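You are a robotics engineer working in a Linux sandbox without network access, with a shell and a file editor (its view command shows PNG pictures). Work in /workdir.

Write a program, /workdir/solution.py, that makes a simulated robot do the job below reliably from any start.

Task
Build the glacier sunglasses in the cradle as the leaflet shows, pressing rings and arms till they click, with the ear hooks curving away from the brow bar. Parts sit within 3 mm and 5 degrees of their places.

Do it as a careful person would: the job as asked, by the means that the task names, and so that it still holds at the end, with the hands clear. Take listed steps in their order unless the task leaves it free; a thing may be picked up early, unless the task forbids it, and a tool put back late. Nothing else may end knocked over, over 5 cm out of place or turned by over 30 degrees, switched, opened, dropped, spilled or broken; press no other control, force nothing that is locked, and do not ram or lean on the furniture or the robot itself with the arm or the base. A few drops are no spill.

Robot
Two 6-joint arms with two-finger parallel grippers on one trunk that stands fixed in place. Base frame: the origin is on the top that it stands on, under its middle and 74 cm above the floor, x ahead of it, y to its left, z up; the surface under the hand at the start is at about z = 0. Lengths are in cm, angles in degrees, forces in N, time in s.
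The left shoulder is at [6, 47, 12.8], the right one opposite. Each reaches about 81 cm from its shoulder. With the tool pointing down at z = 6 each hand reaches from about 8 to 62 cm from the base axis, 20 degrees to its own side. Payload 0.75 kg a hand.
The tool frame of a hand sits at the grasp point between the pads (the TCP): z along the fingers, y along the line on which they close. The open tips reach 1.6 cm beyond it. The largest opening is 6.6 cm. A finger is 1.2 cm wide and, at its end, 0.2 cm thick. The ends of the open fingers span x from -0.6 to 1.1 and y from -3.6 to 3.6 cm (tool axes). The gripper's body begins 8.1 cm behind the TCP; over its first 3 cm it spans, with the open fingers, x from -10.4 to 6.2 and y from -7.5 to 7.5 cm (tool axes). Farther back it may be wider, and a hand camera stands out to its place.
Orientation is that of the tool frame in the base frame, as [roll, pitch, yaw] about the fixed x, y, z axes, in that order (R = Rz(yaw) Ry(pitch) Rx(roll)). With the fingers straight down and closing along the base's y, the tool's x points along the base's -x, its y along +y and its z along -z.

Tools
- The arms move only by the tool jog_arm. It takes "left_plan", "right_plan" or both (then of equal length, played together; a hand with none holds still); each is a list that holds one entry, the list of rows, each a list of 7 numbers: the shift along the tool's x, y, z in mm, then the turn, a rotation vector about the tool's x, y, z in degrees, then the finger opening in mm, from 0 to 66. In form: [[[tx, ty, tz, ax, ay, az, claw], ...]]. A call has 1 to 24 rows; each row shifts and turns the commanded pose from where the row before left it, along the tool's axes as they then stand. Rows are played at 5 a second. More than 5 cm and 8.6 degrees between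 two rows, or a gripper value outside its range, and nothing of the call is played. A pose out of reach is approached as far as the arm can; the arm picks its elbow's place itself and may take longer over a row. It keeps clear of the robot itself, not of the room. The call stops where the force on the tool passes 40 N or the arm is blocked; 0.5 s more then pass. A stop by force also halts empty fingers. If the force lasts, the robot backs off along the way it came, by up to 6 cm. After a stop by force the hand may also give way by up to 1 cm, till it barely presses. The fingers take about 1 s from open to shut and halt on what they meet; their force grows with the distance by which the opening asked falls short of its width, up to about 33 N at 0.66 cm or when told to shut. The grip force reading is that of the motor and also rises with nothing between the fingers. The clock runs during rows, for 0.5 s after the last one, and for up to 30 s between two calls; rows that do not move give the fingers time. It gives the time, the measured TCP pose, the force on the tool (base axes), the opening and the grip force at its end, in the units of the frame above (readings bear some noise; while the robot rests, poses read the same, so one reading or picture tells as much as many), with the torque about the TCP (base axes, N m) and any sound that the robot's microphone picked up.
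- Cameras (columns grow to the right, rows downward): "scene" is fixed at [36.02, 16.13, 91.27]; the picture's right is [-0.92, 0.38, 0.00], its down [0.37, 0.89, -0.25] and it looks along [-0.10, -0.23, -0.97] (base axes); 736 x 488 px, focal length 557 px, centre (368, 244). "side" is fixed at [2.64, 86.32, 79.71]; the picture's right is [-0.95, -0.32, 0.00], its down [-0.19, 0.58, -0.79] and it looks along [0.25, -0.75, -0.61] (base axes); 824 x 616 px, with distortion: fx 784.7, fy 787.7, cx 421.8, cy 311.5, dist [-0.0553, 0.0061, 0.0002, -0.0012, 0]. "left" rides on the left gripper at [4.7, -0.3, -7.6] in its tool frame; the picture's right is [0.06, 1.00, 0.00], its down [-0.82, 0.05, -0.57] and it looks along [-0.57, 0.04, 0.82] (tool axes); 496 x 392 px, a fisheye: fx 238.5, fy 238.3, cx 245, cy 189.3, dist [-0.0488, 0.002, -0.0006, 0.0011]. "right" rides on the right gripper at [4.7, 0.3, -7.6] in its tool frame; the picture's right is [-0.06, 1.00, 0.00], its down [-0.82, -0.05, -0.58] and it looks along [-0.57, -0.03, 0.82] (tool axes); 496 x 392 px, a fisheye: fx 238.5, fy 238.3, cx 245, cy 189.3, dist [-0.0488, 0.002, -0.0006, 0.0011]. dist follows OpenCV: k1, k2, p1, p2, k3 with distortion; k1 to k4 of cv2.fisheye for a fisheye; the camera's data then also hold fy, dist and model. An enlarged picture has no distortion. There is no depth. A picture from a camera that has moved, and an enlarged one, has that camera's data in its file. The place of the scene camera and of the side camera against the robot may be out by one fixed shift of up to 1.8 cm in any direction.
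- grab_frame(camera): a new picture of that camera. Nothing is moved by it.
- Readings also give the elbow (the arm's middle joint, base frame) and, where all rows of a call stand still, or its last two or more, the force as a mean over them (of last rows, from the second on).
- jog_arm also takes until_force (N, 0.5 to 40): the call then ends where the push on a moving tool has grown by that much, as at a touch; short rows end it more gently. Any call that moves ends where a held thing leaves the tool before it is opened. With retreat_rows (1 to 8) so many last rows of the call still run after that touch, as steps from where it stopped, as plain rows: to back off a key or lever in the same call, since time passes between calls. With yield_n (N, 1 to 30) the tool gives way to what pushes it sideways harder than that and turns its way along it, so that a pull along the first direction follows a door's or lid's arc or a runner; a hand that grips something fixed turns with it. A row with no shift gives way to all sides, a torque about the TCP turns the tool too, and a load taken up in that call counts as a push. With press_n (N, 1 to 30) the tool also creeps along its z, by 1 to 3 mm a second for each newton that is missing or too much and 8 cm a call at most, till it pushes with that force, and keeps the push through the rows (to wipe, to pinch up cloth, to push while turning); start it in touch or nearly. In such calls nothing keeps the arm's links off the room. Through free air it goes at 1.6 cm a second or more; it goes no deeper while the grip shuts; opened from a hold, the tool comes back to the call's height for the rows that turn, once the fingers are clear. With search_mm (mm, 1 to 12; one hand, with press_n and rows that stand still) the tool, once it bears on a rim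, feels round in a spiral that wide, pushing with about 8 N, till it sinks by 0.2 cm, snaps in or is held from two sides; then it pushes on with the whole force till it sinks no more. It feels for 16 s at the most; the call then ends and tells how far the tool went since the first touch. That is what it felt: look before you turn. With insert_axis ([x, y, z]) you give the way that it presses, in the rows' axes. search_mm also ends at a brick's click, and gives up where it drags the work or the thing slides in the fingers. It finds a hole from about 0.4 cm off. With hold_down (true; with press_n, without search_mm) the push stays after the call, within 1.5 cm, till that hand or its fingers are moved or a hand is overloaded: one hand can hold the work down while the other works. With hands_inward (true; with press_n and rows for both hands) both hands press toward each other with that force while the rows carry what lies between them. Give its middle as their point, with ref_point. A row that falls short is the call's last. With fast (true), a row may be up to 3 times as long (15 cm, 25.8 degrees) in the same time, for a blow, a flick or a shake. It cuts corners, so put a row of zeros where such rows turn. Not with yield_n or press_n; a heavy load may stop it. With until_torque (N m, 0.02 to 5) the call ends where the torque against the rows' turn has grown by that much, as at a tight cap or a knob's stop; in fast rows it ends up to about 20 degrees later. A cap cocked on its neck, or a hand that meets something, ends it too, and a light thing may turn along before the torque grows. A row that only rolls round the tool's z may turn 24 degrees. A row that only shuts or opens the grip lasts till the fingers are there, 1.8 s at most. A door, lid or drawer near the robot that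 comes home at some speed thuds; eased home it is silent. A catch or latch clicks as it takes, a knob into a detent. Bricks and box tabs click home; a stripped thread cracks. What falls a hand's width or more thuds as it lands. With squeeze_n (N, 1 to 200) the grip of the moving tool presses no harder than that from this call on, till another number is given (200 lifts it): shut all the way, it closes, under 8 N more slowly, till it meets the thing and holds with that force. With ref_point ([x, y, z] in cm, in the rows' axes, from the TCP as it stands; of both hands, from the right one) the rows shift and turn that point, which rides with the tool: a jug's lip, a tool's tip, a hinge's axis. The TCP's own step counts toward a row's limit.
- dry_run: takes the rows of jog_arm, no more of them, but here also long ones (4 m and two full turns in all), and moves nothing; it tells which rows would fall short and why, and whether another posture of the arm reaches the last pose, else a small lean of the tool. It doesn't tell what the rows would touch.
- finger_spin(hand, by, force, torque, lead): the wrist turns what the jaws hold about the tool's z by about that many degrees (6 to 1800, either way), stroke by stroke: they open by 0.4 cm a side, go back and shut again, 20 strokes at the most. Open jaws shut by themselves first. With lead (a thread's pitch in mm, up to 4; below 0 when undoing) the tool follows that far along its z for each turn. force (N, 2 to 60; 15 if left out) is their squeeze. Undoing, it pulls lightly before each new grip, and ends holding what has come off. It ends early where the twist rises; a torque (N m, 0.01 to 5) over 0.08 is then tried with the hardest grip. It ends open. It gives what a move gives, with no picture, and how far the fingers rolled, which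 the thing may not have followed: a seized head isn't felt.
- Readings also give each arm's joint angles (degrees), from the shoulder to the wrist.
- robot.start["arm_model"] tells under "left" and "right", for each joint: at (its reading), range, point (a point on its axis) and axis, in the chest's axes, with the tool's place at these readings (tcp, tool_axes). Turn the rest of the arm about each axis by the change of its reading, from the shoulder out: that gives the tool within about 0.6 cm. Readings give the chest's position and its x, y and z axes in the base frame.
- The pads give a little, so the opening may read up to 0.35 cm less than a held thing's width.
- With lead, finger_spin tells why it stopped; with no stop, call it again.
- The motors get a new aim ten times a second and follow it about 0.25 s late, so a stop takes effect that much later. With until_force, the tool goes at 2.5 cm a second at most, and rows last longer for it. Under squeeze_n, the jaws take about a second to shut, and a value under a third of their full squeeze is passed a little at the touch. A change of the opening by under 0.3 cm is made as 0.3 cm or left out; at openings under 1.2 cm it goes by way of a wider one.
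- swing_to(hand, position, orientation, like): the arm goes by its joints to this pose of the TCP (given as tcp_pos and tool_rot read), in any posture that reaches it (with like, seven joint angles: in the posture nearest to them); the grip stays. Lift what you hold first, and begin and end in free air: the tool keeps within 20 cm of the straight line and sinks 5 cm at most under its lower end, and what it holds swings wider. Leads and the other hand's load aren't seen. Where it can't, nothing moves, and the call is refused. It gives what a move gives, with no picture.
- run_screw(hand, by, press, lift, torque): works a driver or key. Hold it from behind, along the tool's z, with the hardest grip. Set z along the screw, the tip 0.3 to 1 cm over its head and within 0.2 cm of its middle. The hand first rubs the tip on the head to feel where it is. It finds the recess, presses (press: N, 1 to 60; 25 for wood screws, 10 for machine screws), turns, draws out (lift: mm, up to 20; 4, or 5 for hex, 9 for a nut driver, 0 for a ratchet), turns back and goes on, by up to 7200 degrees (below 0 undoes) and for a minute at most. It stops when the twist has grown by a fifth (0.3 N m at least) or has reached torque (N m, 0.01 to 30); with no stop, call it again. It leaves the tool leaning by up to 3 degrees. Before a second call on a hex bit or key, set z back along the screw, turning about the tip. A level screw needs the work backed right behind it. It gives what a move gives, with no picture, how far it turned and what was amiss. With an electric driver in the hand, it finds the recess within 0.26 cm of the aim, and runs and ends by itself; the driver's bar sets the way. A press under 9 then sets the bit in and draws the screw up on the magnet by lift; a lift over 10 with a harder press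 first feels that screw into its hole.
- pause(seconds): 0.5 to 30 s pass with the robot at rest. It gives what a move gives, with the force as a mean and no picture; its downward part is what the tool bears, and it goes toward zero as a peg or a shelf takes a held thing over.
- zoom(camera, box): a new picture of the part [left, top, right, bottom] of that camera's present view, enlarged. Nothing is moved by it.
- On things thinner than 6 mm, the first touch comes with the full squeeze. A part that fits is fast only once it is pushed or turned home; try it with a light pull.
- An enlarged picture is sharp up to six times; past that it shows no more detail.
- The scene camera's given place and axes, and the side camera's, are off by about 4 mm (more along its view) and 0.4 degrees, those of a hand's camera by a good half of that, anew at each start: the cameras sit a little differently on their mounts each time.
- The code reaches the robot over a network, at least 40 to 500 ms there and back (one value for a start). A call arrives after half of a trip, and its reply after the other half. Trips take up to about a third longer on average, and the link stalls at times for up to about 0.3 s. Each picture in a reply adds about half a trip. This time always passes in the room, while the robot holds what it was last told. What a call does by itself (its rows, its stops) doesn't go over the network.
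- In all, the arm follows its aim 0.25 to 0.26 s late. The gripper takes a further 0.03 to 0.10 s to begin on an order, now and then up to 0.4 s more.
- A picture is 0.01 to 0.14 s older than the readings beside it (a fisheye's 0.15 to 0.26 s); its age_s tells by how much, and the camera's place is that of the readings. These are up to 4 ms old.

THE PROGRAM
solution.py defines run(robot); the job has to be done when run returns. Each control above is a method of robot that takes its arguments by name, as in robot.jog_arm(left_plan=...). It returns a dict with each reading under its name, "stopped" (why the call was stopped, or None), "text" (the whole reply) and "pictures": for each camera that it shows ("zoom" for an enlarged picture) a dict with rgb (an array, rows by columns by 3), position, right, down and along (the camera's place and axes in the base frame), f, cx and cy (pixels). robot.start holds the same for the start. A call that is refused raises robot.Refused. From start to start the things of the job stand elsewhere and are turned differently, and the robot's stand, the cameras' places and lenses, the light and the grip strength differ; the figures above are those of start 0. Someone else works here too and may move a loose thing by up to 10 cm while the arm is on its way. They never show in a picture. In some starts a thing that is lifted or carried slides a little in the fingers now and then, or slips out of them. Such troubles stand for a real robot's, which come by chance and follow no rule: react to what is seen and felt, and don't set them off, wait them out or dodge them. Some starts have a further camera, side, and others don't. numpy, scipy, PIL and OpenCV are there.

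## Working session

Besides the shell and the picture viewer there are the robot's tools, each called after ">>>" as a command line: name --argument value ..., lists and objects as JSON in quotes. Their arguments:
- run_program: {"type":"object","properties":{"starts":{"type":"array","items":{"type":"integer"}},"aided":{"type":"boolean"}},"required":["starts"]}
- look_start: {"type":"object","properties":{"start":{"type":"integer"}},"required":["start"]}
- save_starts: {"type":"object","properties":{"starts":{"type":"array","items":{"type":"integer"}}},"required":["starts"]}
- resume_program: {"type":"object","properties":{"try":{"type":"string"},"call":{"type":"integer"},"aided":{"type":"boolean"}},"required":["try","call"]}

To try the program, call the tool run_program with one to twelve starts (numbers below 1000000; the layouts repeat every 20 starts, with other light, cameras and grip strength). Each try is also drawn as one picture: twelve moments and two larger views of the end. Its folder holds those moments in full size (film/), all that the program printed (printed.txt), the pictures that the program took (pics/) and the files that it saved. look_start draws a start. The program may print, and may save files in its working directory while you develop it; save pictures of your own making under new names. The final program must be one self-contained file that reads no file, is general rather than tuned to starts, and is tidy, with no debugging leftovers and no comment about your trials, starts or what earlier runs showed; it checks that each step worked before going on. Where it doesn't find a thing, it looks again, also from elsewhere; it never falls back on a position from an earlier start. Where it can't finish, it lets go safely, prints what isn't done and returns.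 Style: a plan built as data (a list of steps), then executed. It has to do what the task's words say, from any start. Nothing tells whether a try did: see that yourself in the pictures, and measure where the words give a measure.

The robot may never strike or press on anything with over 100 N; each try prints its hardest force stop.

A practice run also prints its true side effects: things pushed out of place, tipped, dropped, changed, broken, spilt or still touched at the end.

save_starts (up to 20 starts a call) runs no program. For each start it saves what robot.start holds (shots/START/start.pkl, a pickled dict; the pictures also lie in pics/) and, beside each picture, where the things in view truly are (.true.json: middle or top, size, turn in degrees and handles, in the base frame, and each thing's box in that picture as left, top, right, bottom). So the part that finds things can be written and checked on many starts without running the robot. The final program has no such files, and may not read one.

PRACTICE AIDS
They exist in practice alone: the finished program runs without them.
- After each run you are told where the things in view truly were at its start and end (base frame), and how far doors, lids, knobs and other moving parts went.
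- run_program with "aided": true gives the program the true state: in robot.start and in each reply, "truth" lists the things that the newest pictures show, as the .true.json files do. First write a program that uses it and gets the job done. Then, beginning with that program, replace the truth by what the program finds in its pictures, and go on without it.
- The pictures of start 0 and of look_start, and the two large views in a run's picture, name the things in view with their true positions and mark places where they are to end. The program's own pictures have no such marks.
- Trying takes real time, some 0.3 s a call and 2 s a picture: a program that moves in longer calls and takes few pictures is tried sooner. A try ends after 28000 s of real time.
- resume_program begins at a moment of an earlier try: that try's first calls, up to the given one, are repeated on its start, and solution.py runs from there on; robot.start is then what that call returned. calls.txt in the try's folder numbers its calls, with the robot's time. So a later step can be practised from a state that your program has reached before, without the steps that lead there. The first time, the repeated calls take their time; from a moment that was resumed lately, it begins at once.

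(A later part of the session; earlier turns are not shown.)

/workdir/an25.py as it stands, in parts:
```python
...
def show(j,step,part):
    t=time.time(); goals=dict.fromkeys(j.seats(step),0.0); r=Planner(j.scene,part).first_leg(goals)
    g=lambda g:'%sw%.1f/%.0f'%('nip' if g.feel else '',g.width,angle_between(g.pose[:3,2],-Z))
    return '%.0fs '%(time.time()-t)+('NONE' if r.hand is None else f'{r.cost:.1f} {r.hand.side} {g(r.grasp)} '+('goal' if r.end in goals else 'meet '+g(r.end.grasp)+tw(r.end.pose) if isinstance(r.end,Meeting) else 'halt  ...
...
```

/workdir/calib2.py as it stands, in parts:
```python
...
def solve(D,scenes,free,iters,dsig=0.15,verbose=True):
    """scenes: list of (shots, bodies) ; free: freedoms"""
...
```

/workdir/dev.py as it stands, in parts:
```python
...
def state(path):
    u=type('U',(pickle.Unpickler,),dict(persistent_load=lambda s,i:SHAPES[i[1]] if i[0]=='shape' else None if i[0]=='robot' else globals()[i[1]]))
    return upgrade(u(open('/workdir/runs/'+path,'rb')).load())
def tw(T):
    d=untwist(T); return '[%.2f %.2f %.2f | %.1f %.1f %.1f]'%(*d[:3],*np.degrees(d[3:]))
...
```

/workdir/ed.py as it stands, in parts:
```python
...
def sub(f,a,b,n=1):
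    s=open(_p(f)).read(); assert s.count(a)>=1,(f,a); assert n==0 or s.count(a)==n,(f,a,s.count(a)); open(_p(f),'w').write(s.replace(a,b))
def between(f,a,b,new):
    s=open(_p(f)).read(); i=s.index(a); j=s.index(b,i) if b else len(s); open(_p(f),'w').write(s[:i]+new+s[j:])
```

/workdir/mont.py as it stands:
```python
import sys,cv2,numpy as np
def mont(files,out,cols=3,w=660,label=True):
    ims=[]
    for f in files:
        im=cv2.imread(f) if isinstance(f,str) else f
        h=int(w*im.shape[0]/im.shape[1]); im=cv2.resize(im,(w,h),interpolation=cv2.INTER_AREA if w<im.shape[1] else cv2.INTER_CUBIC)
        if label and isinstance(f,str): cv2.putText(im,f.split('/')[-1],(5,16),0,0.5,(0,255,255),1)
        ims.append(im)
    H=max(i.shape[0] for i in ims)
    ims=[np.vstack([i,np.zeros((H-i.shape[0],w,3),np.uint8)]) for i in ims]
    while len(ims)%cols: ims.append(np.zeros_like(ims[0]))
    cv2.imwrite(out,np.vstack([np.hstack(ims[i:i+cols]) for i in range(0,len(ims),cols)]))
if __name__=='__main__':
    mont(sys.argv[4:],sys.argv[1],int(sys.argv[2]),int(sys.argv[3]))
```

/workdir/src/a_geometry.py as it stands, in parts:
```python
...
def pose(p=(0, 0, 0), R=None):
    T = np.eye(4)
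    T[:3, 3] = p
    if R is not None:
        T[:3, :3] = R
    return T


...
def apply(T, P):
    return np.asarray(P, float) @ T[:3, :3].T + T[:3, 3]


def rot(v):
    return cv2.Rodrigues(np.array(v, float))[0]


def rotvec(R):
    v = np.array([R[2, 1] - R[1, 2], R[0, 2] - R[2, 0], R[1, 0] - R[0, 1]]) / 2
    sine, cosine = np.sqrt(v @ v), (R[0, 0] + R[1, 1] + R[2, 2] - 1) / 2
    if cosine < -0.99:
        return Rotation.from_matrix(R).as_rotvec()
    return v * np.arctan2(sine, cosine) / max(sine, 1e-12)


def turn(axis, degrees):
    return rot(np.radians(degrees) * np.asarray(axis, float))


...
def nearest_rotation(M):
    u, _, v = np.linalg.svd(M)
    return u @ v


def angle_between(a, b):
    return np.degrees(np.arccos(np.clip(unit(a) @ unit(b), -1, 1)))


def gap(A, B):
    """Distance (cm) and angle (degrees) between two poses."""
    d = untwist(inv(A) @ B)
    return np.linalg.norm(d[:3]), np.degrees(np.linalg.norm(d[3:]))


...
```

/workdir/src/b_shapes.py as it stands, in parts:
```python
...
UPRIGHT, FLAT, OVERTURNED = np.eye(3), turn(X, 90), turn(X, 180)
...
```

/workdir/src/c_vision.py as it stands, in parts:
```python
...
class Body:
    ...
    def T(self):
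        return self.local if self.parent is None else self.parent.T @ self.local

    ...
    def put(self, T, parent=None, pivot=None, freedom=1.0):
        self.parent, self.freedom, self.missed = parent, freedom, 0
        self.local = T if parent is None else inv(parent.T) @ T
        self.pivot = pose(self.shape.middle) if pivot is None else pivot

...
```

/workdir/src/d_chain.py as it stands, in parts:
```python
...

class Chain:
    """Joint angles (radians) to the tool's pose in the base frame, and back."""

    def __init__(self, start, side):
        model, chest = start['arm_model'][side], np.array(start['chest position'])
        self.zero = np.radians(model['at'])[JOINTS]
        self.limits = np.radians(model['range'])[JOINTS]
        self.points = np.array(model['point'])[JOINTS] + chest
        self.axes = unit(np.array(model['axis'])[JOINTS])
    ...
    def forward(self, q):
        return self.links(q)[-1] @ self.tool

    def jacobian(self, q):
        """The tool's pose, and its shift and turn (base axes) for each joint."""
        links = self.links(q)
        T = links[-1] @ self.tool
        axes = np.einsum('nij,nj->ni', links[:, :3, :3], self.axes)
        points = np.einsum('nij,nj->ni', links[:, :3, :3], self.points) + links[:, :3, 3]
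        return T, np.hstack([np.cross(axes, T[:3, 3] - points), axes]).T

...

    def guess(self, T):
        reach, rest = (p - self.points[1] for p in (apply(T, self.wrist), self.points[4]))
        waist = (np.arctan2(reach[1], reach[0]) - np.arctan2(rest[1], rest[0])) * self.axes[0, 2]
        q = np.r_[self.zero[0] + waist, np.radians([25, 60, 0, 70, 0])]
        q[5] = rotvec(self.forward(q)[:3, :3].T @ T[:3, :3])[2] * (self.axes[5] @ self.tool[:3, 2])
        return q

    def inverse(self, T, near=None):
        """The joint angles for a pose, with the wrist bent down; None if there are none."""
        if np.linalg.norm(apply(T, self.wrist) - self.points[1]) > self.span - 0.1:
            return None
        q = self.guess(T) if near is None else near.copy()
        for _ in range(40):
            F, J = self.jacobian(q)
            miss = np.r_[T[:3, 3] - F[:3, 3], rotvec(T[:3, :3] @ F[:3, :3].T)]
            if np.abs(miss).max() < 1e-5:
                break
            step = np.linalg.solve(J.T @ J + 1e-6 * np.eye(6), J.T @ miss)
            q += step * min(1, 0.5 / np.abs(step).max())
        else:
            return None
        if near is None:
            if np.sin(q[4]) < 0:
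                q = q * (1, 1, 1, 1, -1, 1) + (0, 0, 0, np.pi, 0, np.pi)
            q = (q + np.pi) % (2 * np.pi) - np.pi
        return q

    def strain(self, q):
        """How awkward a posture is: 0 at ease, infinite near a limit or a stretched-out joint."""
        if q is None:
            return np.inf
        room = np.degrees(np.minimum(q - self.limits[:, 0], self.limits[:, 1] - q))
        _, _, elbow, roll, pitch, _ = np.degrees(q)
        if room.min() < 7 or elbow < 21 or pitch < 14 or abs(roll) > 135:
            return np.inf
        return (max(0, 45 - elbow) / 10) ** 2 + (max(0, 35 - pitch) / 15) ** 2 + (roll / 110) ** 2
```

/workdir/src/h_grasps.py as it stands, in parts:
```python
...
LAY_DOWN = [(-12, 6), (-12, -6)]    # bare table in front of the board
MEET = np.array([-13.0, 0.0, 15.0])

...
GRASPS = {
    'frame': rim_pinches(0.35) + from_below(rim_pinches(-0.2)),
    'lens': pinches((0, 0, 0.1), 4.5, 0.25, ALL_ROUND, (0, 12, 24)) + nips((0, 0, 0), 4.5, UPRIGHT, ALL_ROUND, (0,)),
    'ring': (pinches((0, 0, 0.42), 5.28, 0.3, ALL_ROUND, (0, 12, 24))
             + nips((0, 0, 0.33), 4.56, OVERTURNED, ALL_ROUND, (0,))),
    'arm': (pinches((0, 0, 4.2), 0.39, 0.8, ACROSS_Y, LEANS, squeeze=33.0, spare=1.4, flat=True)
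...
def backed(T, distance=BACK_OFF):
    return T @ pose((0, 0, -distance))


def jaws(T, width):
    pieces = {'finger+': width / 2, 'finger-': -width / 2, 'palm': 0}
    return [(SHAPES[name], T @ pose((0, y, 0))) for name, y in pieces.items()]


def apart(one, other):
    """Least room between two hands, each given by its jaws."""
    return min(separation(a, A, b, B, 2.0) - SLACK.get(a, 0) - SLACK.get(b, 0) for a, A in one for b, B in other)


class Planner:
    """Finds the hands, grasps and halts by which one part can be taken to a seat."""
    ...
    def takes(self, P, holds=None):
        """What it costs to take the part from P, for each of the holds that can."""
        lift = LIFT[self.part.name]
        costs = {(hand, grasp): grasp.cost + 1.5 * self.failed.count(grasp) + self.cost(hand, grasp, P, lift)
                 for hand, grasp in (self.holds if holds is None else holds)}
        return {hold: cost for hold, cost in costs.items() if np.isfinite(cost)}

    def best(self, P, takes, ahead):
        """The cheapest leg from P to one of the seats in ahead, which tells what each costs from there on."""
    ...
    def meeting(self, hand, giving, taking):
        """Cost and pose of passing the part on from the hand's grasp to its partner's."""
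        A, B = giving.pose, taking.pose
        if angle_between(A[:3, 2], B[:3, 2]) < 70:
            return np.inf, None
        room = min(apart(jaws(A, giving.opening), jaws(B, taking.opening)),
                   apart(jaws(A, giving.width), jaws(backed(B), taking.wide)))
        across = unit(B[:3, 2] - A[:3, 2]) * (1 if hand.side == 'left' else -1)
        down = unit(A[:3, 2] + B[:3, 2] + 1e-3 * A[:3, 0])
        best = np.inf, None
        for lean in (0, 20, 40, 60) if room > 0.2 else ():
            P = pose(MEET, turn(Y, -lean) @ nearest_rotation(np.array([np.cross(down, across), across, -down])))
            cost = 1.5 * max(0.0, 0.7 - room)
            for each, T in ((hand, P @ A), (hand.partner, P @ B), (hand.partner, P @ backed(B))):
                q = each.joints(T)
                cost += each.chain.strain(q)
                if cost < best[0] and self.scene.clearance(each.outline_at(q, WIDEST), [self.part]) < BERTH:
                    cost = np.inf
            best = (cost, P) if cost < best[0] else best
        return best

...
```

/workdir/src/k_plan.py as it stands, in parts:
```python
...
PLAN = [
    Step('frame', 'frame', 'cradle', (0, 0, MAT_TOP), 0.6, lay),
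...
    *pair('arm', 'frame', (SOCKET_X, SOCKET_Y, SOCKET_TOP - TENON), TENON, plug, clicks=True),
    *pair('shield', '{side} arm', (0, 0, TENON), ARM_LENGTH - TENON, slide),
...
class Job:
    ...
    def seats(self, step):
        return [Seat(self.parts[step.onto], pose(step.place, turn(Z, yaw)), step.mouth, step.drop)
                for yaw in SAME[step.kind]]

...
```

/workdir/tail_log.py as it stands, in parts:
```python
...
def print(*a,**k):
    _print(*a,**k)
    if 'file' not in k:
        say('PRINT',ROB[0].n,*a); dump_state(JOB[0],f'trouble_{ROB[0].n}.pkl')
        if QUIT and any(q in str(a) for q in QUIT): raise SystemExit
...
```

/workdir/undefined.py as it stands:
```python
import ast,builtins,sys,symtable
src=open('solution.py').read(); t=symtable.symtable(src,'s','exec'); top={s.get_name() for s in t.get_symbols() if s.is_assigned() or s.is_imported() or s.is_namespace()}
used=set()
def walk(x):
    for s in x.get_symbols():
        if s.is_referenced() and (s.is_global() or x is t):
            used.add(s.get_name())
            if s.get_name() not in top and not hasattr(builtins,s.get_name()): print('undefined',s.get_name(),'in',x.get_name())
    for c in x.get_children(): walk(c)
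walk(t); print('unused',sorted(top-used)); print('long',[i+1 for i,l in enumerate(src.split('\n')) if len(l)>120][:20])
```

```bash
cd /workdir && cat src/k_plan.py; cat tail_dev.py tail_log.py; cat build.py
```

```text
# ---------------------------------------------------------------------------
# The plan, in the leaflet's order, and its execution
# ---------------------------------------------------------------------------

TRIES = 8                   # setbacks in one step after which the job is given up
NEAR, SQUARE = 0.24, 4.7    # cm and degrees within which a part counts as being in its place


@dataclass(frozen=True)
class Step:
    """A part of some kind goes to a place on what an earlier step built."""
    name: str
    kind: str
    onto: str
    place: tuple
    mouth: float             # cm above its place at which it begins to enter
    enter: object            # how the hand that holds it brings it in
    drop: float = 0.0        # cm above its place at which it is let go, as the fingers can't follow
    mend: float = 0.0        # cm from its place within which it is righted where it lies
    clicks: bool = False     # it is done only once it has clicked
    fasten: object = None    # what makes it click once it lies there


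def pair(kind, onto, place, *how, **more):
    x, y, z = place
    return [Step(f'{side} {kind}', kind, onto.format(side=side), (x, s * y, z), *how, **more)
            for side, s in (('left', 1), ('right', -1))]


PLAN = [
    Step('frame', 'frame', 'cradle', (0, 0, MAT_TOP), 0.6, lay),
    *pair('lens', 'frame', (0, RIM_Y, LIP_TOP), 0.7, lay, drop=0.82, mend=0.9),
    *pair('ring', 'frame', (0, RIM_Y, 0.4), 0.25, lay, drop=0.15, clicks=True, fasten=tamp),
    *pair('arm', 'frame', (SOCKET_X, SOCKET_Y, SOCKET_TOP - TENON), TENON, plug, clicks=True),
    *pair('shield', '{side} arm', (0, 0, TENON), ARM_LENGTH - TENON, slide),
    *pair('hook', '{side} arm', (0, 0, ARM_LENGTH - HOOK_DEPTH), HOOK_DEPTH, lay, mend=NEAR),
]


class Job:
    def __init__(self, robot):
        self.scene = Scene(robot, [step.kind for step in PLAN])
        self.parts = {'cradle': self.scene.cradle}   # the part that each step uses
        self.failed = []                             # grasps that have not worked
        self.setbacks = Counter()                    # how often each step has gone wrong
        self.surveyed = False

    def survey(self):
        """Find the board; parts that have a stand are first looked for on it."""
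        scene = self.scene
        scene.parts = [scene.cradle]
        for kind, stands in STANDS.items():
            for part, (at, _) in zip([part for part in scene.stock if part.name == kind], stands):
                part.put(pose(at))
                part.loosen(0.05, 1, afresh=True)
                scene.parts.append(part)
        find_board(scene)
        for hand in scene.hands:
            post(scene, hand)
            calibrate(scene, hand)
            scene.look([hand])
        self.surveyed = True

    def seats(self, step):
        return [Seat(self.parts[step.onto], pose(step.place, turn(Z, yaw)), step.mouth, step.drop)
                for yaw in SAME[step.kind]]

    def nearest_seat(self, step):
        return min(self.seats(step), key=lambda seat: gap(self.parts[step.name].T, seat.at())[1])

    def in_place(self, step):
        part = self.parts.get(step.name)
        if part not in self.scene.parts or self.scene.holder(part):
            return False
        aside, above, angle = misplacement(part, self.nearest_seat(step))
        proud = 0.15 if step.fasten and not part.fast else 0.0
        return part.fast or np.hypot(aside, above - proud) < NEAR and angle < SQUARE

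    def done(self, step):
        return self.in_place(step) and (self.parts[step.name].fast or not step.clicks)

    def find_again(self, step):
        """Look closely for a step's part, first where it was last known to be or would have fallen."""
        part, seat = self.parts[step.name], self.nearest_seat(step)
        over_seat = misplacement(part, seat)[0] < 1.5
        search(self.scene, part, [seat.at(), part.T] if over_seat else [fallen(part)])
        if misplacement(part, self.nearest_seat(step))[0] < 1.5:
            part.put(part.T, seat.host)

    def next_step(self):
        """Find what has gone missing or seems out of place, and give the first step that is not done."""
        scene = self.scene
        if not any(hand.held for hand in scene.hands):
            for part in scene.stock:
                if part not in self.parts.values() and (part not in scene.parts or part.missed > 1):
                    search(scene, part, [part.T] if part in scene.parts else [])
        for step in PLAN:
            part = self.parts.get(step.name)
            if part and not scene.holder(part) and not part.fast and (part.missed > 1 or not self.in_place(step)):
                self.empty_hands()
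                self.find_again(step)
            if not self.done(step):
                return step
        return None

    def choose(self, step):
        """The spare part of the step's kind that is the easiest to bring."""
        spare = [part for part in self.scene.stock if part.name == step.kind and part not in self.parts.values()]
        goals = dict.fromkeys(self.seats(step), 0.0)
        return min(spare, key=lambda part: len(spare) > 1 and Planner(self.scene, part).first_leg(goals).cost)

    def carry(self, part, goals, enter):
        """Take a part to one of the goals, with halts on the way if need be, and bring it in."""
        scene = self.scene
        for _ in range(6):
            holder = scene.holder(part)
            leg = Planner(scene, part, self.failed).first_leg(goals, holder)
            if leg.hand is None:
                self.empty_hands()
                raise Trouble(f'no grasp brings the {part.name} to its place')
            post(scene, leg.hand.partner)
            if holder is None:
                self.failed.append(leg.grasp)
                grip(scene, leg.hand, part, leg.grasp)
                draw(leg.hand, LIFT[part.name])
                extricate(scene, leg.hand)
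                behold(scene, [leg.hand], part)
                self.failed.pop()
            if isinstance(leg.end, Meeting):
                pass_on(scene, leg.hand, leg.end)
                continue
            hands = line_up(scene, leg.hand, leg.end)
            (enter if leg.end in goals else lay)(scene, leg.hand, leg.end)
            gauge(scene, hands, part)
            if leg.end in goals:
                return
        raise Trouble(f'the {part.name} does not get to its place')

    def do(self, step):
        if step.name not in self.parts:
            self.parts[step.name] = self.choose(step)
        scene, part, seat = self.scene, self.parts[step.name], self.nearest_seat(step)
        aside, above, angle = misplacement(part, seat)
        if wedged(part, seat.host):
            pull_out(scene, part, seat.host)
        if np.hypot(aside, above) < step.mend and angle < 45 and not scene.holder(part):
            true_up(scene, part, seat)
        elif not (self.in_place(step) and step.fasten and self.setbacks[step.name] % 2):
            self.carry(part, dict.fromkeys(self.seats(step), 0.0), step.enter)
        if self.in_place(step) and step.fasten and not part.fast:
            step.fasten(scene, part)
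        if not self.done(step):
            raise Trouble(f'the {part.name} is not in its place')

    def empty_hands(self):
        for hand in self.scene.hands:
            if hand.held:
                set_aside(self.scene, hand)

    def recover(self):
        """After a setback: note what has been lost, and get the hands clear."""
        scene = self.scene
        scene.rest()
        for hand in scene.hands:
            part = hand.held
            if part and hand.width < hand.held_width - 0.25:
                hand.held = None
                if part.parent is hand.tool:
                    part.put(part.T)
                    scene.forget(part)
            extricate(scene, hand)
            if hand.held is None:
                spread(scene, hand)
            elif part.missed:
                set_aside(scene, hand)

    def inspect(self):
        """Look the whole work over from two sides, and leave the hands clear of it."""
        views_of(self.scene, apply(self.parts['frame'].T, (0, 0, 6)), 7)
        for hand in self.scene.hands:
            post(self.scene, hand)

    def finish(self):
        """Let go of whatever is held, and take the hands away."""
        self.recover()
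        self.empty_hands()
        for hand in self.scene.hands:
            post(self.scene, hand)


def run(robot):
    job = Job(robot)
    name, troubled, inspected = 'survey', False, False
    while job.setbacks[name] < TRIES:
        try:
            if troubled:
                job.recover()
            if not job.surveyed:
                job.survey()
            troubled, step = False, job.next_step()
            if step:
                name, inspected = step.name, False
                job.do(step)
            elif inspected:
                break
            else:
                name, inspected = 'inspection', True
                job.inspect()
        except (Trouble, robot.Refused) as trouble:
            print(f'{name}: {trouble}')
            job.setbacks[name] += 1
            troubled = True
    try:
        job.finish()
    except (Trouble, robot.Refused) as trouble:
        print(f'The hands could not be taken away: {trouble}')
    left = [step.name for step in PLAN if not job.done(step)]
    print(f'Not done: {", ".join(left)}.' if left else 'The sunglasses are built.')
# ---- development harness (never part of the final program) ----
import pickle,os,io,time,traceback
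np.set_printoptions(precision=2,suppress=True,linewidth=160)
class Recorder:
    def __init__(s,robot): s.r=robot; s.start=robot.start; s.Refused=robot.Refused; s.n=0; s.forces=[]; s.t=robot.start.get('t',0); s.f=open('replies.pkl','wb'); pickle.dump(robot.start,s.f)
    def __getattr__(s,name):
        def call(**kw):
            r=getattr(s.r,name)(**kw); s.n+=1; s.t=r.get('t',s.t); s.last=r; s.truth=r.get('truth',s.__dict__.get('truth'))
            if name=='jog_arm': s.forces.append({h:r[h+'_ft_force'][2] for h in('left','right')})
            slim=dict(r,pictures={k:{a:b for a,b in p.items() if a!='rgb'} for k,p in r.get('pictures',{}).items()})
            pickle.dump((name,kw,slim),s.f); s.f.flush(); return r
        return call
class Saver(pickle.Pickler):
    def persistent_id(s,o):
        if isinstance(o,Shape): return ('shape',[k for k,v in SHAPES.items() if v is o][0])
        if type(o).__name__ in('Recorder','Replay'): return ('robot',)
        if isinstance(o,type) and globals().get(o.__name__) is o and o.__name__ in MINE: return ('class',o.__name__)
        if callable(o) and getattr(o,'__globals__',None) is globals(): return ('class',o.__name__)
MINE=('Body','Hand','Scene','Chain','Grasp','Step','Job','Seat','Shot','Meeting','Leg','Fit')
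def dump_state(o,path):
    with open(path,'wb') as f: Saver(f).dump(o)
def load_state(path,robot):
    u=type('U',(pickle.Unpickler,),dict(persistent_load=lambda s,i:SHAPES[i[1]] if i[0]=='shape' else robot if i[0]=='robot' else globals()[i[1]]))
    return upgrade(u(open(path,'rb')).load())
def overlay(shot,F=None,k=1,bodies=None):
    im=np.ascontiguousarray(shot.rgb[:,:,::-1]).astype(np.uint8)
    im=cv2.resize(im,None,fx=k,fy=k,interpolation=cv2.INTER_CUBIC) if k!=1 else im
    pt=lambda a:(int(((a[0]+.5)*k-.5)*16),int(((a[1]+.5)*k-.5)*16))
    if F:
        for s,b,sm,uv,miss,floor in F.detail:
            if s is shot:
                for a,m,fl in zip(uv,miss,floor):
                    cv2.circle(im,pt(a),20,(0,255,0) if abs(m)<2.5*fl else (255,0,255) if abs(m)<500 else (0,0,255),-1,cv2.LINE_AA,4)
    for b in bodies or []:
        V=inv(shot.camera.T)@b.T; e=b.shape.outline(inv(V)[:3,3])
        for i,j,_ in e:
            Q=apply(V,np.linspace(b.shape.corners[i],b.shape.corners[j],8))
            if (Q[:,2]>.3).all(): cv2.polylines(im,[np.clip([pt(a) for a in shot.project(Q)],-1e6,1e6).astype(np.int32)],False,(255,255,0),1,cv2.LINE_AA,4)
    return im
def tw(T):
    d=untwist(T); return '[%.2f %.2f %.2f | %.1f %.1f %.1f]'%(*d[:3],*np.degrees(d[3:]))
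LOG=[None]
def say(*a):
    if LOG[0] is None: LOG[0]=open('dev.txt','w')
    print(*a,file=LOG[0],flush=True)
_study=Scene.study
def study(self,shots):
    before=[h.tool.T for h,_ in shots]; t=time.process_time(); F=_study(self,shots); n=self.robot.n
    os.makedirs('fits',exist_ok=True)
    for k,(h,s) in enumerate(shots): cv2.imwrite(f'fits/{n:04d}_{k}.jpg',overlay(s,F),[1,88])
    seen={id(h):(h,b) for (h,_),b in zip(shots,before)}
    say(f'  look@{n} t={self.robot.t:.0f} {time.process_time()-t:.1f}s',*[h.side[0]+tw(inv(b)@h.tool.T) for h,b in seen.values()],' '.join(f'{b.name[:2]}{F.found.get(b,0)}/{k}' for b,k in F.sought.items() if k>9))
    self.last=[(s.rgb.astype(np.uint8),s.f,s.centre,s.fisheye,s.camera.T) for _,s in shots]; return F
Scene.study=study

NAMES={'glacier frame':'frame','dark lens':'lens','lens ring':'ring','temple arm':'arm','side shield':'shield','ear hook':'hook'}
def true_of(robot,part):
    tr=robot.__dict__.get('truth') or []; c=[t for t in tr if t['name']=='frame cradle']
    if c: robot.origin=np.array([*c[0]['centre'][:2],0]); robot.yaw=c[0]['yaw']+90
    o=robot.__dict__.get('origin'); L=[t for t in tr if NAMES.get(t['name'])==part.name]
    if o is None or not L: return ''
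    R=turn(Z,-robot.yaw); t=min(L,key=lambda t:np.linalg.norm(R@(t['centre']-o)-part.middle))
    c=R@(t['centre']-o); f=lambda v:' '.join('%.1f'%x for x in v)
    return f"TRUE {f(c)} yaw {t['yaw']+90-robot.yaw:.0f} tilt {t.get('tilt')} ERR {f(part.middle-c)}"

def upgrade(job):
    sc=job.scene
    if not hasattr(sc,'cradle'):
        sc.cradle=Body('cradle',SHAPES['cradle'],freedom=np.array([1,1,0.02,0.02,0.02,1])); sc.cradle.loosen(.1,.5); sc.parts.insert(0,sc.cradle); job.parts['cradle']=sc.cradle; job.setbacks=Counter()
        f=job.parts.get('frame')
        if f and f.parent is sc.board: f.parent=sc.cradle
    return job
# ---- logging + resume (dev only) ----
def _wrap(name,pre=None,post_=None,owner=None):
    G=globals(); f=getattr(owner,name) if owner else G[name]
    def g(*a,**k):
        if pre: say(f'{name}@{ROB[0].n}',pre(*a,**k))
        r=f(*a,**k)
        if post_: say(f' ={name}@{ROB[0].n}',post_(r,*a,**k))
        return r
    g.__name__=name
    setattr(owner,name,g) if owner else G.__setitem__(name,g)
ROB=[None]; JOB=[None]
def _g(g): return '%sw%.1f/%.0f'%('nip' if g.feel else '',g.width,angle_between(g.pose[:3,2],-Z))
def _off(part,seat): return tw(inv(seat.at())@part.T)
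def _F(hand): return 'F%.0f w%.2f c%d'%(hand.push,hand.width,hand.clicks)
_wrap('first_leg',None,lambda r,s,goals,holder=None:'NONE' if r.hand is None else f'{s.part.name} {r.cost:.1f} {r.hand.side} {_g(r.grasp)} '+('goal' if r.end in goals else 'meet '+_g(r.end.grasp) if isinstance(r.end,Meeting) else 'halt '+tw(r.end.at())),Planner)
_wrap('grip',lambda sc,h,p,g:f'{p.name} {tw(p.T)}',lambda r,sc,h,p,g:f'{tw(inv(g.pose)@inv(p.local))} {_F(h)}')
_wrap('behold',None,lambda r,sc,hs,p,*a:f'{p.name} {tw(inv(PADS)@p.local@p.pivot if sc.holder(p) else p.local)} {true_of(sc.robot,p)}')
_wrap('line_up',None,lambda r,sc,h,s:f'{len(r)} {_off(h.held,s)}')
_wrap('gauge',None,lambda r,sc,hs,p:f'{p.name} {tw(p.local)} {true_of(sc.robot,p)}')
_wrap('true_up',lambda sc,p,s:p.name)
_wrap('pull_out',lambda *a:'',lambda *a:'')
_wrap('calibrate',None,lambda r,sc,h:str(h.camera.local[:3,3]))
_wrap('press',None,lambda r,h,w,c:f'{r} {_F(h)} peak {ROB[0].peak(h):.0f}')
_wrap('advance',None,lambda r,h,w,d,*a,**k:f'{w[2]:.1f} {d:.2f} {r} {_F(h)}')
_wrap('examine',lambda sc,p,f,*a:f'{p.name} {f}',lambda r,sc,p,f,*a:f'{r} {tw(p.T)} {true_of(sc.robot,p)}')
_wrap('search',lambda sc,p,*a:f'{p.name} missed {p.missed}')
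_wrap('let_go',lambda sc,h,*a:h.side+' '+_F(h))
_ease=ease
def ease(hand):
    _ease(hand)
    if hand.held: say(' =ease',tw(hand.held.T),_F(hand))
_wrap('set_aside',lambda sc,h,*a:h.side)
_wrap('pass_on',lambda sc,h,m:h.side)
_wrap('inspect',lambda s:'',lambda r,s:''.join(f'\nFINAL {k} {tw(p.local)} {true_of(ROB[0],p)}' for k,p in s.parts.items() if k!='cradle'),Job)
Recorder.peak=lambda s,h:max(f[h.side] for f in s.forces[-4:])
_fit=fit
def fit(shots,bodies,free,**kw):
    F=_fit(shots,bodies,free,**kw)
    if len(free)==1 and free[0].shape is not None and shots[0].screens:
        p=free[0]; say('    cand',tw(p.T),F.found.get(p),F.sought.get(p))
    return F
_print=print
def print(*a,**k):
    _print(*a,**k)
    if 'file' not in k:
        say('PRINT',ROB[0].n,*a); dump_state(JOB[0],f'trouble_{ROB[0].n}.pkl')
        if QUIT and any(q in str(a) for q in QUIT): raise SystemExit
_travel=travel
def travel(scene,hand,T):
    JOB[0].goal=(hand.side,T); _travel(scene,hand,T)
_do=Job.do
def do(self,step):
    r=ROB[0]; dump_state(self,f'state_{r.n}.pkl'); say(f'#### {step.name} @{r.n} t={r.t:.0f}')
    if step.name==STOP or r.t>TMAX: raise SystemExit
    HOOK(self,step); _do(self,step)
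    say('DONE',step.name,tw(self.parts[step.name].local),true_of(r,self.parts[step.name]))
Job.do=do
_init=Job.__init__
def init(self,robot):
    JOB[0]=self
    if robot.t>1 and RESUME:
        self.__dict__.update(load_state('/workdir/runs/'+RESUME,robot).__dict__); robot.n=int(re.findall(r'\d+',RESUME)[-1])
    else: _init(self,robot)
    PLAN[:]=[s for s in PLAN if not any(k in s.name for k in SKIP)]
Job.__init__=init
_run=run
def run(robot):
    robot=ROB[0]=Recorder(robot)
    try: _run(robot)
    except SystemExit: pass
    except Exception: print(traceback.format_exc())
RESUME=None; SKIP=(); STOP=None; QUIT=(); TMAX=4200; HOOK=lambda job,step:None
"""build.py [exp.py ...]  -> solution.py = src + dev tail"""
import sys,glob
parts=[open(f).read().rstrip('\n') for f in sorted(glob.glob('/workdir/src/[a-z]_*.py'))]
parts+=[open(f).read() for f in sys.argv[1:]]
open('/workdir/solution.py','w').write('\n\n\n'.join(parts).rstrip('\n')+'\n')
```

```bash
cd /workdir && cat an25.py dev.py; nproc; ls runs | tail -20
```

```text
from dev import *
import time
def show(j,step,part):
    t=time.time(); goals=dict.fromkeys(j.seats(step),0.0); r=Planner(j.scene,part).first_leg(goals)
    g=lambda g:'%sw%.1f/%.0f'%('nip' if g.feel else '',g.width,angle_between(g.pose[:3,2],-Z))
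    return '%.0fs '%(time.time()-t)+('NONE' if r.hand is None else f'{r.cost:.1f} {r.hand.side} {g(r.grasp)} '+('goal' if r.end in goals else 'meet '+g(r.end.grasp)+tw(r.end.pose) if isinstance(r.end,Meeting) else 'halt '+tw(r.end.at())))
if __name__=='__main__':
    j=state('015_start11/state_174.pkl'); f=j.parts['frame']; print(show(j,PLAN[0],f))
    for at,yaw in(((-12,5,1.2),40),((0,-2,3.8),170),((7,-15,1.8),100),((4,20,1.8),-60)):
        f.put(pose(at,turn(Z,yaw)@OVERTURNED)); print(at,show(j,PLAN[0],f))
    j=state('015_start18/state_521.pkl'); r=[p for p in j.scene.parts if p.name=='ring'][0]
    for at in((-12,5,.5),(2,-14,1.1),(3,20,1.1),(-3,0,3.1)):
        r.put(pose(at,OVERTURNED)); print(at,show(j,PLAN[3],r))
    j=state('015_start0/state_352.pkl'); p=j.parts['right lens']; seat=j.nearest_seat(PLAN[2])
    for a in range(0,180,20):
        aside=turn(Z,a)@X
        grasps = [replace(grasp, cost=10 * (aside @ seat.at()[:3, :3] @ grasp.pose[:3, 0]) ** 2) for grasp in LENS_SWEEPS]
        takes = Planner(j.scene, p).takes(seat.at(), itertools.product(j.scene.hands, grasps)); h,g=min(takes,key=takes.get)
        print(a,h.side,round(takes[h,g],1),round(angle_between(aside,(seat.at()@g.pose)[:3,1])),end='; ')
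import glob,os,pickle
exec(''.join(open(f).read()+'\n' for f in sorted(glob.glob('/workdir/src/[a-z]_*.py'))))
from mont import mont
def load(run):
    L=pickle.load(open(f'runs/{run}/log.pkl','rb'))
    return L,[e for e in L if 'png' in e]
def img(e): return cv2.imdecode(e['png'],1)
def pic(e): return dict(e['pic'],rgb=img(e)[:,:,::-1])
def campose(p): return pose(p['position'],nearest_rotation(np.array([p['right'],p['down'],p['along']]).T))
def eul(r): return Rotation.from_euler('xyz',r,degrees=True).as_matrix()
def rd(r,h): return pose(r[h+'_tcp_pos'],eul(r[h+'_tool_rot']))
def overlay(shot,F=None,k=1,bodies=None):
    im=np.ascontiguousarray(shot.rgb[:,:,::-1]).astype(np.uint8)
    im=cv2.resize(im,None,fx=k,fy=k,interpolation=cv2.INTER_CUBIC) if k!=1 else im
    pt=lambda a:(int(((a[0]+.5)*k-.5)*16),int(((a[1]+.5)*k-.5)*16))
    if F:
        for s,b,sm,uv,miss,floor in F.detail:
            if s is shot:
                uv=shot.pixels(apply(b.T,sm['P']))
                for a,m,fl,n in zip(uv,miss,floor,sm['normal']):
                    cv2.circle(im,pt(a),20,(0,255,0) if abs(m)<2.5*fl else (255,0,255) if abs(m)<500 else (0,0,255),-1,cv2.LINE_AA,4)
    for b in bodies or []:
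        V=inv(shot.camera.T)@b.T; e=b.shape.outline(inv(V)[:3,3])
        for i,j,_ in e:
            Q=apply(V,np.linspace(b.shape.corners[i],b.shape.corners[j],8))
            if (Q[:,2]>.3).all(): cv2.polylines(im,[np.clip([pt(a) for a in shot.project(Q)],-1e6,1e6).astype(np.int32)],False,(255,255,0),1,cv2.LINE_AA,4)
    return im
np.set_printoptions(precision=3,suppress=True,linewidth=160)
def replies(run):
    f=open(f'/workdir/runs/{run}/replies.pkl','rb'); out=[]
    try:
        while True: out.append(pickle.load(f))
    except EOFError: return out
class Replay: pass
def state(path):
    u=type('U',(pickle.Unpickler,),dict(persistent_load=lambda s,i:SHAPES[i[1]] if i[0]=='shape' else None if i[0]=='robot' else globals()[i[1]]))
    return upgrade(u(open('/workdir/runs/'+path,'rb')).load())
def tw(T):
    d=untwist(T); return '[%.2f %.2f %.2f | %.1f %.1f %.1f]'%(*d[:3],*np.degrees(d[3:]))
def nearest(scene,hand,q,width=None):
    out=[]
    ol=hand.outline_at(q,hand.width if width is None else width); nm=['f+','f-','palm','fore']
    if hand.held: ol.append((hand.held.shape,hand.true_pose(q)@hand.held.local)); nm.append('held')
    for b in scene.fixtures+scene.parts+hand.partner.bodies:
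        if b is hand.held: continue
        for n,(s,T) in zip(nm,ol): out.append((round(separation(s,T,b.shape,b.T,5),2),n,b.name))
    return sorted(out)[:3]
def pictures(run):
    """call number -> picture (with rgb), for zoom calls and grab_frame calls"""
    R=replies(run); fs=sorted(f for f in glob.glob(f'runs/{run}/pics/*.png') if not os.path.basename(f).startswith('000'))
    fs.sort(key=lambda f:int(os.path.basename(f).split('_')[0]))
    ns=[n for n in range(1,len(R)) if R[n][0] in('zoom','grab_frame')]
    return R,dict(zip(ns,fs))
def picture(R,F,n):
    p=list(R[n][2]['pictures'].values())[0]; return dict(p,rgb=cv2.imread(F[n])[:,:,::-1])

def upgrade(job):
    sc=job.scene
    if not hasattr(sc,'cradle'):
        sc.cradle=Body('cradle',SHAPES['cradle'],freedom=np.array([1,1,0.02,0.02,0.02,1])); sc.cradle.loosen(.1,.5); sc.parts.insert(0,sc.cradle); job.parts['cradle']=sc.cradle; job.setbacks=Counter()
        f=job.parts.get('frame')
        if f and f.parent is sc.board: f.parent=sc.cradle
    return job
2
011_start10
011_start8
012_start10
013_start10
014_start0
014_start10
014_start3
014_start7
015_start0
015_start1
015_start11
015_start13
015_start18
015_start2
015_start4
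015_start5
015_start6
015_start9
016_start1
017_start1
```

```bash
cd /workdir && cat > an26.py <<'E'
from an25 import *
import cProfile,pstats
j=state('015_start11/state_174.pkl'); f=j.parts['frame']
pr=cProfile.Profile(); pr.enable(); print(show(j,PLAN[0],f)); pr.disable()
pstats.Stats(pr).sort_stats('cumtime').print_stats(18)
for r in ('015_start0','015_start13','015_start4'):
    s=sorted(glob.glob(f'runs/{r}/state_*.pkl'),key=lambda s:int(s.split('_')[-1][:-4]))[0]
    j=state(s[5:]); f=[p for p in j.scene.stock if p.name=='frame'][0]; print(r,show(j,PLAN[0],f))
E
python an26.py 2>&1 | cut -c1-150 | grep -v "^$"
```

```text
60s 13.1 left w5.5/156 meet w5.5/12[-13.00 0.00 15.00 | 0.7 -115.9 128.7]
         46568585 function calls (46561014 primitive calls) in 59.934 seconds
   Ordered by: cumulative time
   List reduced from 173 to 18 due to restriction <18>
   ncalls  tottime  percall  cumtime  percall filename:lineno(function)
        1    0.000    0.000   59.935   59.935 /workdir/an25.py:3(show)
        1    0.001    0.001   59.935   59.935 <string>:1352(first_leg)
        1    0.013    0.013   56.292   56.292 <string>:1340(pass_on)
     1597    0.178    0.000   54.148    0.034 <string>:1319(meeting)
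    16448    0.147    0.000   53.303    0.003 <string>:685(joints)
    16448    3.359    0.000   52.257    0.003 <string>:598(inverse)
   175671    2.661    0.000   36.359    0.000 <string>:577(jacobian)
   193099    7.273    0.000   23.665    0.000 <string>:565(links)
  1199779    0.947    0.000   10.621    0.000 <string>:35(rot)
  1199779    9.031    0.000    9.031    0.000 {Rodrigues}
  1563272    2.373    0.000    6.420    0.000 <string>:19(pose)
     2526    0.018    0.000    5.235    0.002 <string>:1265(cost)
      800    0.023    0.000    5.202    0.007 <string>:1273(judge)
    93146    0.906    0.000    3.762    0.000 <string>:795(separation)
015_start0 1s 1.7 left w5.5/12 goal
015_start13 1s 1.5 left w5.5/0 goal
015_start4 1s 1.2 left w5.5/0 goal
```

```bash
cd /workdir && cat > an27.py <<'E'
from dev import *
j=state('015_start11/state_174.pkl')
for h in j.scene.hands:
    c=h.chain; print(np.degrees(c.zero)); print(np.c_[c.points,c.axes]); print(np.degrees(c.limits).T, c.wrist)
E
python an27.py
```

```text
[ 52.41  20.07  57.54   0.02 103.35  52.1 ]
[[ 6.    47.01   7.98   0.     0.    -1.   ]
 [ 6.    47.01  12.78   0.792  0.61   0.   ]
 [15.69  34.42  38.92   0.792  0.61   0.   ]
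 [27.61  18.94  43.21  -0.596  0.774 -0.214]
 [33.57  11.2   45.35   0.792  0.61  -0.   ]
 [33.46  11.34  34.88   0.011 -0.013  1.   ]]
[[-175. -104.    2. -175. -105. -175.]
 [ 175.   70.  178.  175.  126.  175.]] [ -0.005   0.    -19.973]
[51.02 10.74 77.59  0.04 92.64 50.67]
[[  6.    -46.99    7.98    0.      0.      1.   ]
 [  6.    -46.99   12.78   -0.777   0.629   0.   ]
 [ 13.2   -38.1    41.15   -0.777   0.629   0.   ]
 [ 25.77  -22.55   41.73    0.629   0.777   0.029]
 [ 32.06  -14.78   42.02   -0.777   0.629   0.001]
 [ 31.94  -14.92   31.55   -0.011  -0.013  -1.   ]]
[[-175. -104.    2. -175. -105. -175.]
 [ 175.   70.  178.  175.  126.  175.]] [ -0.002   0.005 -19.973]
```

```bash
cd /workdir && cat ed.py && cat > /tmp/e.py <<'E'
import sys; sys.path.insert(0,'/workdir')
from ed import *
between('d','    def guess(self, T):','    def strain(self, q):','''    def guess(self, T):
        """Joint angles with the elbow up and the wrist bent down, as they would be if the axes met exactly."""
        shoulder, elbow, wrist = self.points[[1, 2, 4]]
        upper, fore, reach = elbow - shoulder, wrist - elbow, apply(T, self.wrist) - shoulder
        cosine = (reach @ reach - upper @ upper - fore @ fore) / np.sqrt(4 * (upper @ upper) * (fore @ fore))
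        change, R = np.zeros(6), np.eye(3)
        change[2] = np.arccos(np.clip(cosine, -1, 1)) - swing(self.axes[2], upper, fore)
        bent = upper + rot(change[2] * self.axes[2]) @ fore
        across, along = self.tool[:3, 0], self.tool[:3, 2]
        for k, rest, goal in ((0, wrist - shoulder, reach), (1, bent, reach), (2, None, None),
                              (3, along, T[:3, 2]), (4, along, T[:3, 2]), (5, across, T[:3, 0])):
            if rest is not None:
                change[k] = swing(self.axes[k], rest, R.T @ goal)
            R = R @ rot(change[k] * self.axes[k])
        return (self.zero + change + np.pi) % (2 * np.pi) - np.pi

    def inverse(self, T, near=None):
        """The joint angles for a pose; None if there are none."""
        if np.linalg.norm(apply(T, self.wrist) - self.points[1]) > self.span - 0.1:
            return None
        q = self.guess(T) if near is None else near.copy()
        for _ in range(30):
            F, J = self.jacobian(q)
            miss = np.r_[T[:3, 3] - F[:3, 3], rotvec(T[:3, :3] @ F[:3, :3].T)]
            step = np.linalg.solve(J.T @ J + 1e-6 * np.eye(6), J.T @ miss)
            q += step * 0.5 / max(0.5, np.abs(step).max())
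            if np.abs(step).max() < 3e-4:
                return q
        return None

''')
sub('a','''def gap(A, B):''','''def swing(axis, a, b):
    """The angle (radians) about an axis that brings the vector a nearest to b."""
    return np.arctan2(np.linalg.det([axis, a, b]), a @ b - (axis @ a) * (axis @ b))


def gap(A, B):''')
E
cp src/d_chain.py /tmp/d_old.py; python /tmp/e.py; cat > an27.py <<'E'
from dev import *
import time
j=state('015_start11/state_174.pkl'); New=Chain
exec(open('/tmp/d_old.py').read().replace('class Chain','class Old'))
r=np.random.default_rng(0)
for h in j.scene.hands:
    c=h.chain; o=Old.__new__(Old); o.__dict__=c.__dict__; bad=[0,0]; e=0; tt=[0,0]
    for k in range(500):
        q=np.radians([r.uniform(-20,110),r.uniform(-30,60),r.uniform(25,130),r.uniform(-130,130),r.uniform(15,118),r.uniform(-165,165)]); T=c.forward(q)
        for i,ch in enumerate((c,o)):
            t=time.time(); p=ch.inverse(T); tt[i]+=time.time()-t
            if p is None or np.abs(p-q).max()>1e-3: bad[i]+=1
            elif i==0: e=max(e,gap(c.forward(p),T)[0])
    print(bad,e,tt)
E
python an27.py; python an26.py 2>&1 | cut -c1-150 | grep -v "^$" | head -16
```

```text
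import glob
def _p(f): return glob.glob('src/'+f[0]+'_*.py')[0]
def sub(f,a,b,n=1):
    s=open(_p(f)).read(); assert s.count(a)>=1,(f,a); assert n==0 or s.count(a)==n,(f,a,s.count(a)); open(_p(f),'w').write(s.replace(a,b))
def between(f,a,b,new):
    s=open(_p(f)).read(); i=s.index(a); j=s.index(b,i) if b else len(s); open(_p(f),'w').write(s[:i]+new+s[j:])
[6, 14] 2.8135919230750332e-06 [0.2692854404449463, 0.7095658779144287]
[5, 11] 3.334176632158068e-06 [0.2847616672515869, 0.7485735416412354]
20s 13.1 left w5.5/156 meet w5.5/12[-13.00 0.00 15.00 | 0.7 -115.9 128.7]
         13776258 function calls (13768687 primitive calls) in 20.386 seconds
   Ordered by: cumulative time
   List reduced from 174 to 18 due to restriction <18>
   ncalls  tottime  percall  cumtime  percall filename:lineno(function)
        1    0.000    0.000   20.387   20.387 /workdir/an25.py:3(show)
        1    0.001    0.001   20.387   20.387 <string>:1360(first_leg)
        1    0.012    0.012   17.362   17.362 <string>:1348(pass_on)
     1597    0.140    0.000   15.686    0.010 <string>:1327(meeting)
    16448    0.120    0.000   14.216    0.001 <string>:693(joints)
    16448    0.748    0.000   13.250    0.001 <string>:612(inverse)
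    32473    0.521    0.000    6.855    0.000 <string>:582(jacobian)
    34761    1.309    0.000    4.224    0.000 <string>:570(links)
     2526    0.016    0.000    4.172    0.002 <string>:1273(cost)
      800    0.021    0.000    4.143    0.005 <string>:1281(judge)
    93146    0.891    0.000    3.625    0.000 <string>:803(separation)
```

```bash
cd /workdir && cat > an28.py <<'E'
from an25 import *
j=state('015_start18/state_521.pkl'); r=[p for p in j.scene.parts if p.name=='ring'][0]
print([ (p.name,tw(p.T)) for p in j.scene.parts if p.name in('ring','frame')])
r.put(pose((-12,5,.5),OVERTURNED)); pl=Planner(j.scene,r); t=pl.takes(r.T); print(len(t),min(t.values(),default=0))
goals=dict.fromkeys(j.seats(PLAN[3]),0.0)
for (h,g) in list(t)[:1]:
  for tk in GRASPS['ring'][:54]:
    A,B=g.pose,tk.pose
    room = min(apart(jaws(A, g.opening), jaws(B, tk.opening)), apart(jaws(A, g.width), jaws(backed(B), tk.wide)))
    print(round(room,1),round(pl.meeting(h,g,tk)[0],1),round(pl.best(r.T,{(h.partner,tk):0},goals).cost,1),end='; ')
print(show(j,PLAN[3],r))
E
python an28.py
```

```text
[('ring', '[-2.01 -13.57 1.64 | -0.0 -0.1 0.0]'), ('ring', '[-2.06 -22.62 1.57 | -0.1 0.2 -0.0]'), ('frame', '[-0.05 0.08 2.68 | 0.2 -0.1 -1.0]')]
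34 2.6300003228709725
0.1 inf 1.3; 0.1 inf 1.3; 0.0 inf 1.4; 0.1 inf 1.3; 0.1 inf 1.3; 0.1 inf 1.4; 0.8 inf 1.3; 0.8 inf 1.3; 0.8 inf 1.4; 0.8 inf 1.3; 0.8 inf 1.3; 0.8 inf 1.4; 0.8 inf 1.3; 0.8 inf 1.3; 0.8 inf 1.4; 0.8 inf 1.3; 0.8 inf 1.3; 0.8 inf 1.4; 0.8 inf 1.3; 0.8 inf 1.3; 0.8 inf 1.4; 0.8 inf 1.3; 0.8 inf 1.3; 0.8 inf 1.4; 0.1 inf 1.3; 0.1 inf 1.3; 0.1 inf 1.4; 0.1 inf 1.3; 0.1 inf 1.3; 0.0 inf 1.4; 0.1 inf 1.3; 0.1 inf 1.3; 0.1 inf 1.4; 0.8 inf 1.3; 0.8 inf 1.3; 0.8 inf 1.4; 0.8 inf 1.3; 0.8 inf 1.3; 0.8 inf 1.4; 0.8 inf 1.3; 0.8 inf 1.3; 0.8 inf 1.4; 0.8 inf 1.3; 0.8 inf 1.3; 0.8 inf 1.4; 0.8 inf 1.3; 0.8 inf 1.3; 0.8 inf 1.4; 0.8 inf 1.3; 0.8 inf 1.3; 0.8 inf 1.4; 0.1 inf 1.3; 0.1 inf 1.3; 0.1 inf 1.4; 15s NONE
```

```bash
cd /workdir && cat > /tmp/e.py <<'E'
import sys; sys.path.insert(0,'/workdir')
from ed import *
sub('h','''        if angle_between(A[:3, 2], B[:3, 2]) < 70:
            return np.inf, None
''','''        angle = angle_between(A[:3, 2], B[:3, 2])
        if angle < 70:
            return np.inf, None
''')
sub('h','''        best = np.inf, None
        for lean in (0, 20, 40, 60) if room > 0.2 else ():
            P = pose(MEET, turn(Y, -lean) @ nearest_rotation(np.array([np.cross(down, across), across, -down])))
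''','''        best, at = (np.inf, None), MEET + np.interp(angle, (140, 160), (0, 12)) * Z
        for lean in (0, 20, 40, 60) if room > 0.2 else ():
            P = pose(at, turn(Y, -lean) @ nearest_rotation(np.array([np.cross(down, across), across, -down])))
''')
sub('h',"MEET = np.array([-13.0, 0.0, 15.0])","MEET = np.array([-13.0, 0.0, 15.0])    # where the hands meet; higher up if they face each other")
E
python /tmp/e.py; python an25.py
```

```text
11s 10.2 left w5.5/168 meet w5.5/12[-13.00 0.00 24.60 | 0.0 127.3 -127.3]
(-12, 5, 1.2) 18s 9.5 right w5.5/168 meet w5.5/12[-13.00 0.00 24.60 | -0.0 127.3 127.3]
(0, -2, 3.8) 20s 10.0 left w5.5/180 meet w5.5/12[-13.00 0.00 27.00 | 0.0 133.8 -120.5]
(7, -15, 1.8) 10s 9.7 right w5.5/180 meet w5.5/12[-13.00 0.00 27.00 | -0.0 133.8 120.4]
(4, 20, 1.8) 8s 10.1 left w5.5/168 meet w5.5/12[-13.00 0.00 24.60 | 0.0 127.3 -127.3]
(-12, 5, 0.5) 20s 11.7 left nipw4.6/180 meet w5.3/12[-13.00 0.00 27.00 | 31.5 -116.5 104.9]
(2, -14, 1.1) 9s 12.0 right nipw4.6/180 meet w5.3/12[-13.00 0.00 27.00 | -31.0 116.8 105.2]
(3, 20, 1.1) 11s 11.7 left nipw4.6/180 meet w5.3/12[-13.00 0.00 27.00 | 11.5 -128.4 115.6]
(-3, 0, 3.1) 23s 12.5 right nipw4.6/180 meet w5.3/12[-13.00 0.00 27.00 | -31.5 -116.5 -104.9]
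0 right 0.5 179; 20 right 0.5 178; 40 right 0.7 2; 60 right 0.6 2; 80 right 1.1 178; 100 right 2.4 159; 120 right 1.1 9; 140 right 0.6 179; 160 right 0.5 1; 
```

```bash
cd /workdir
python undefined.py; python build.py tail_dev.py tail_log.py cfg.py && python -c "
exec(open('solution.py').read())"
```

```text
unused ['run']
long []
```

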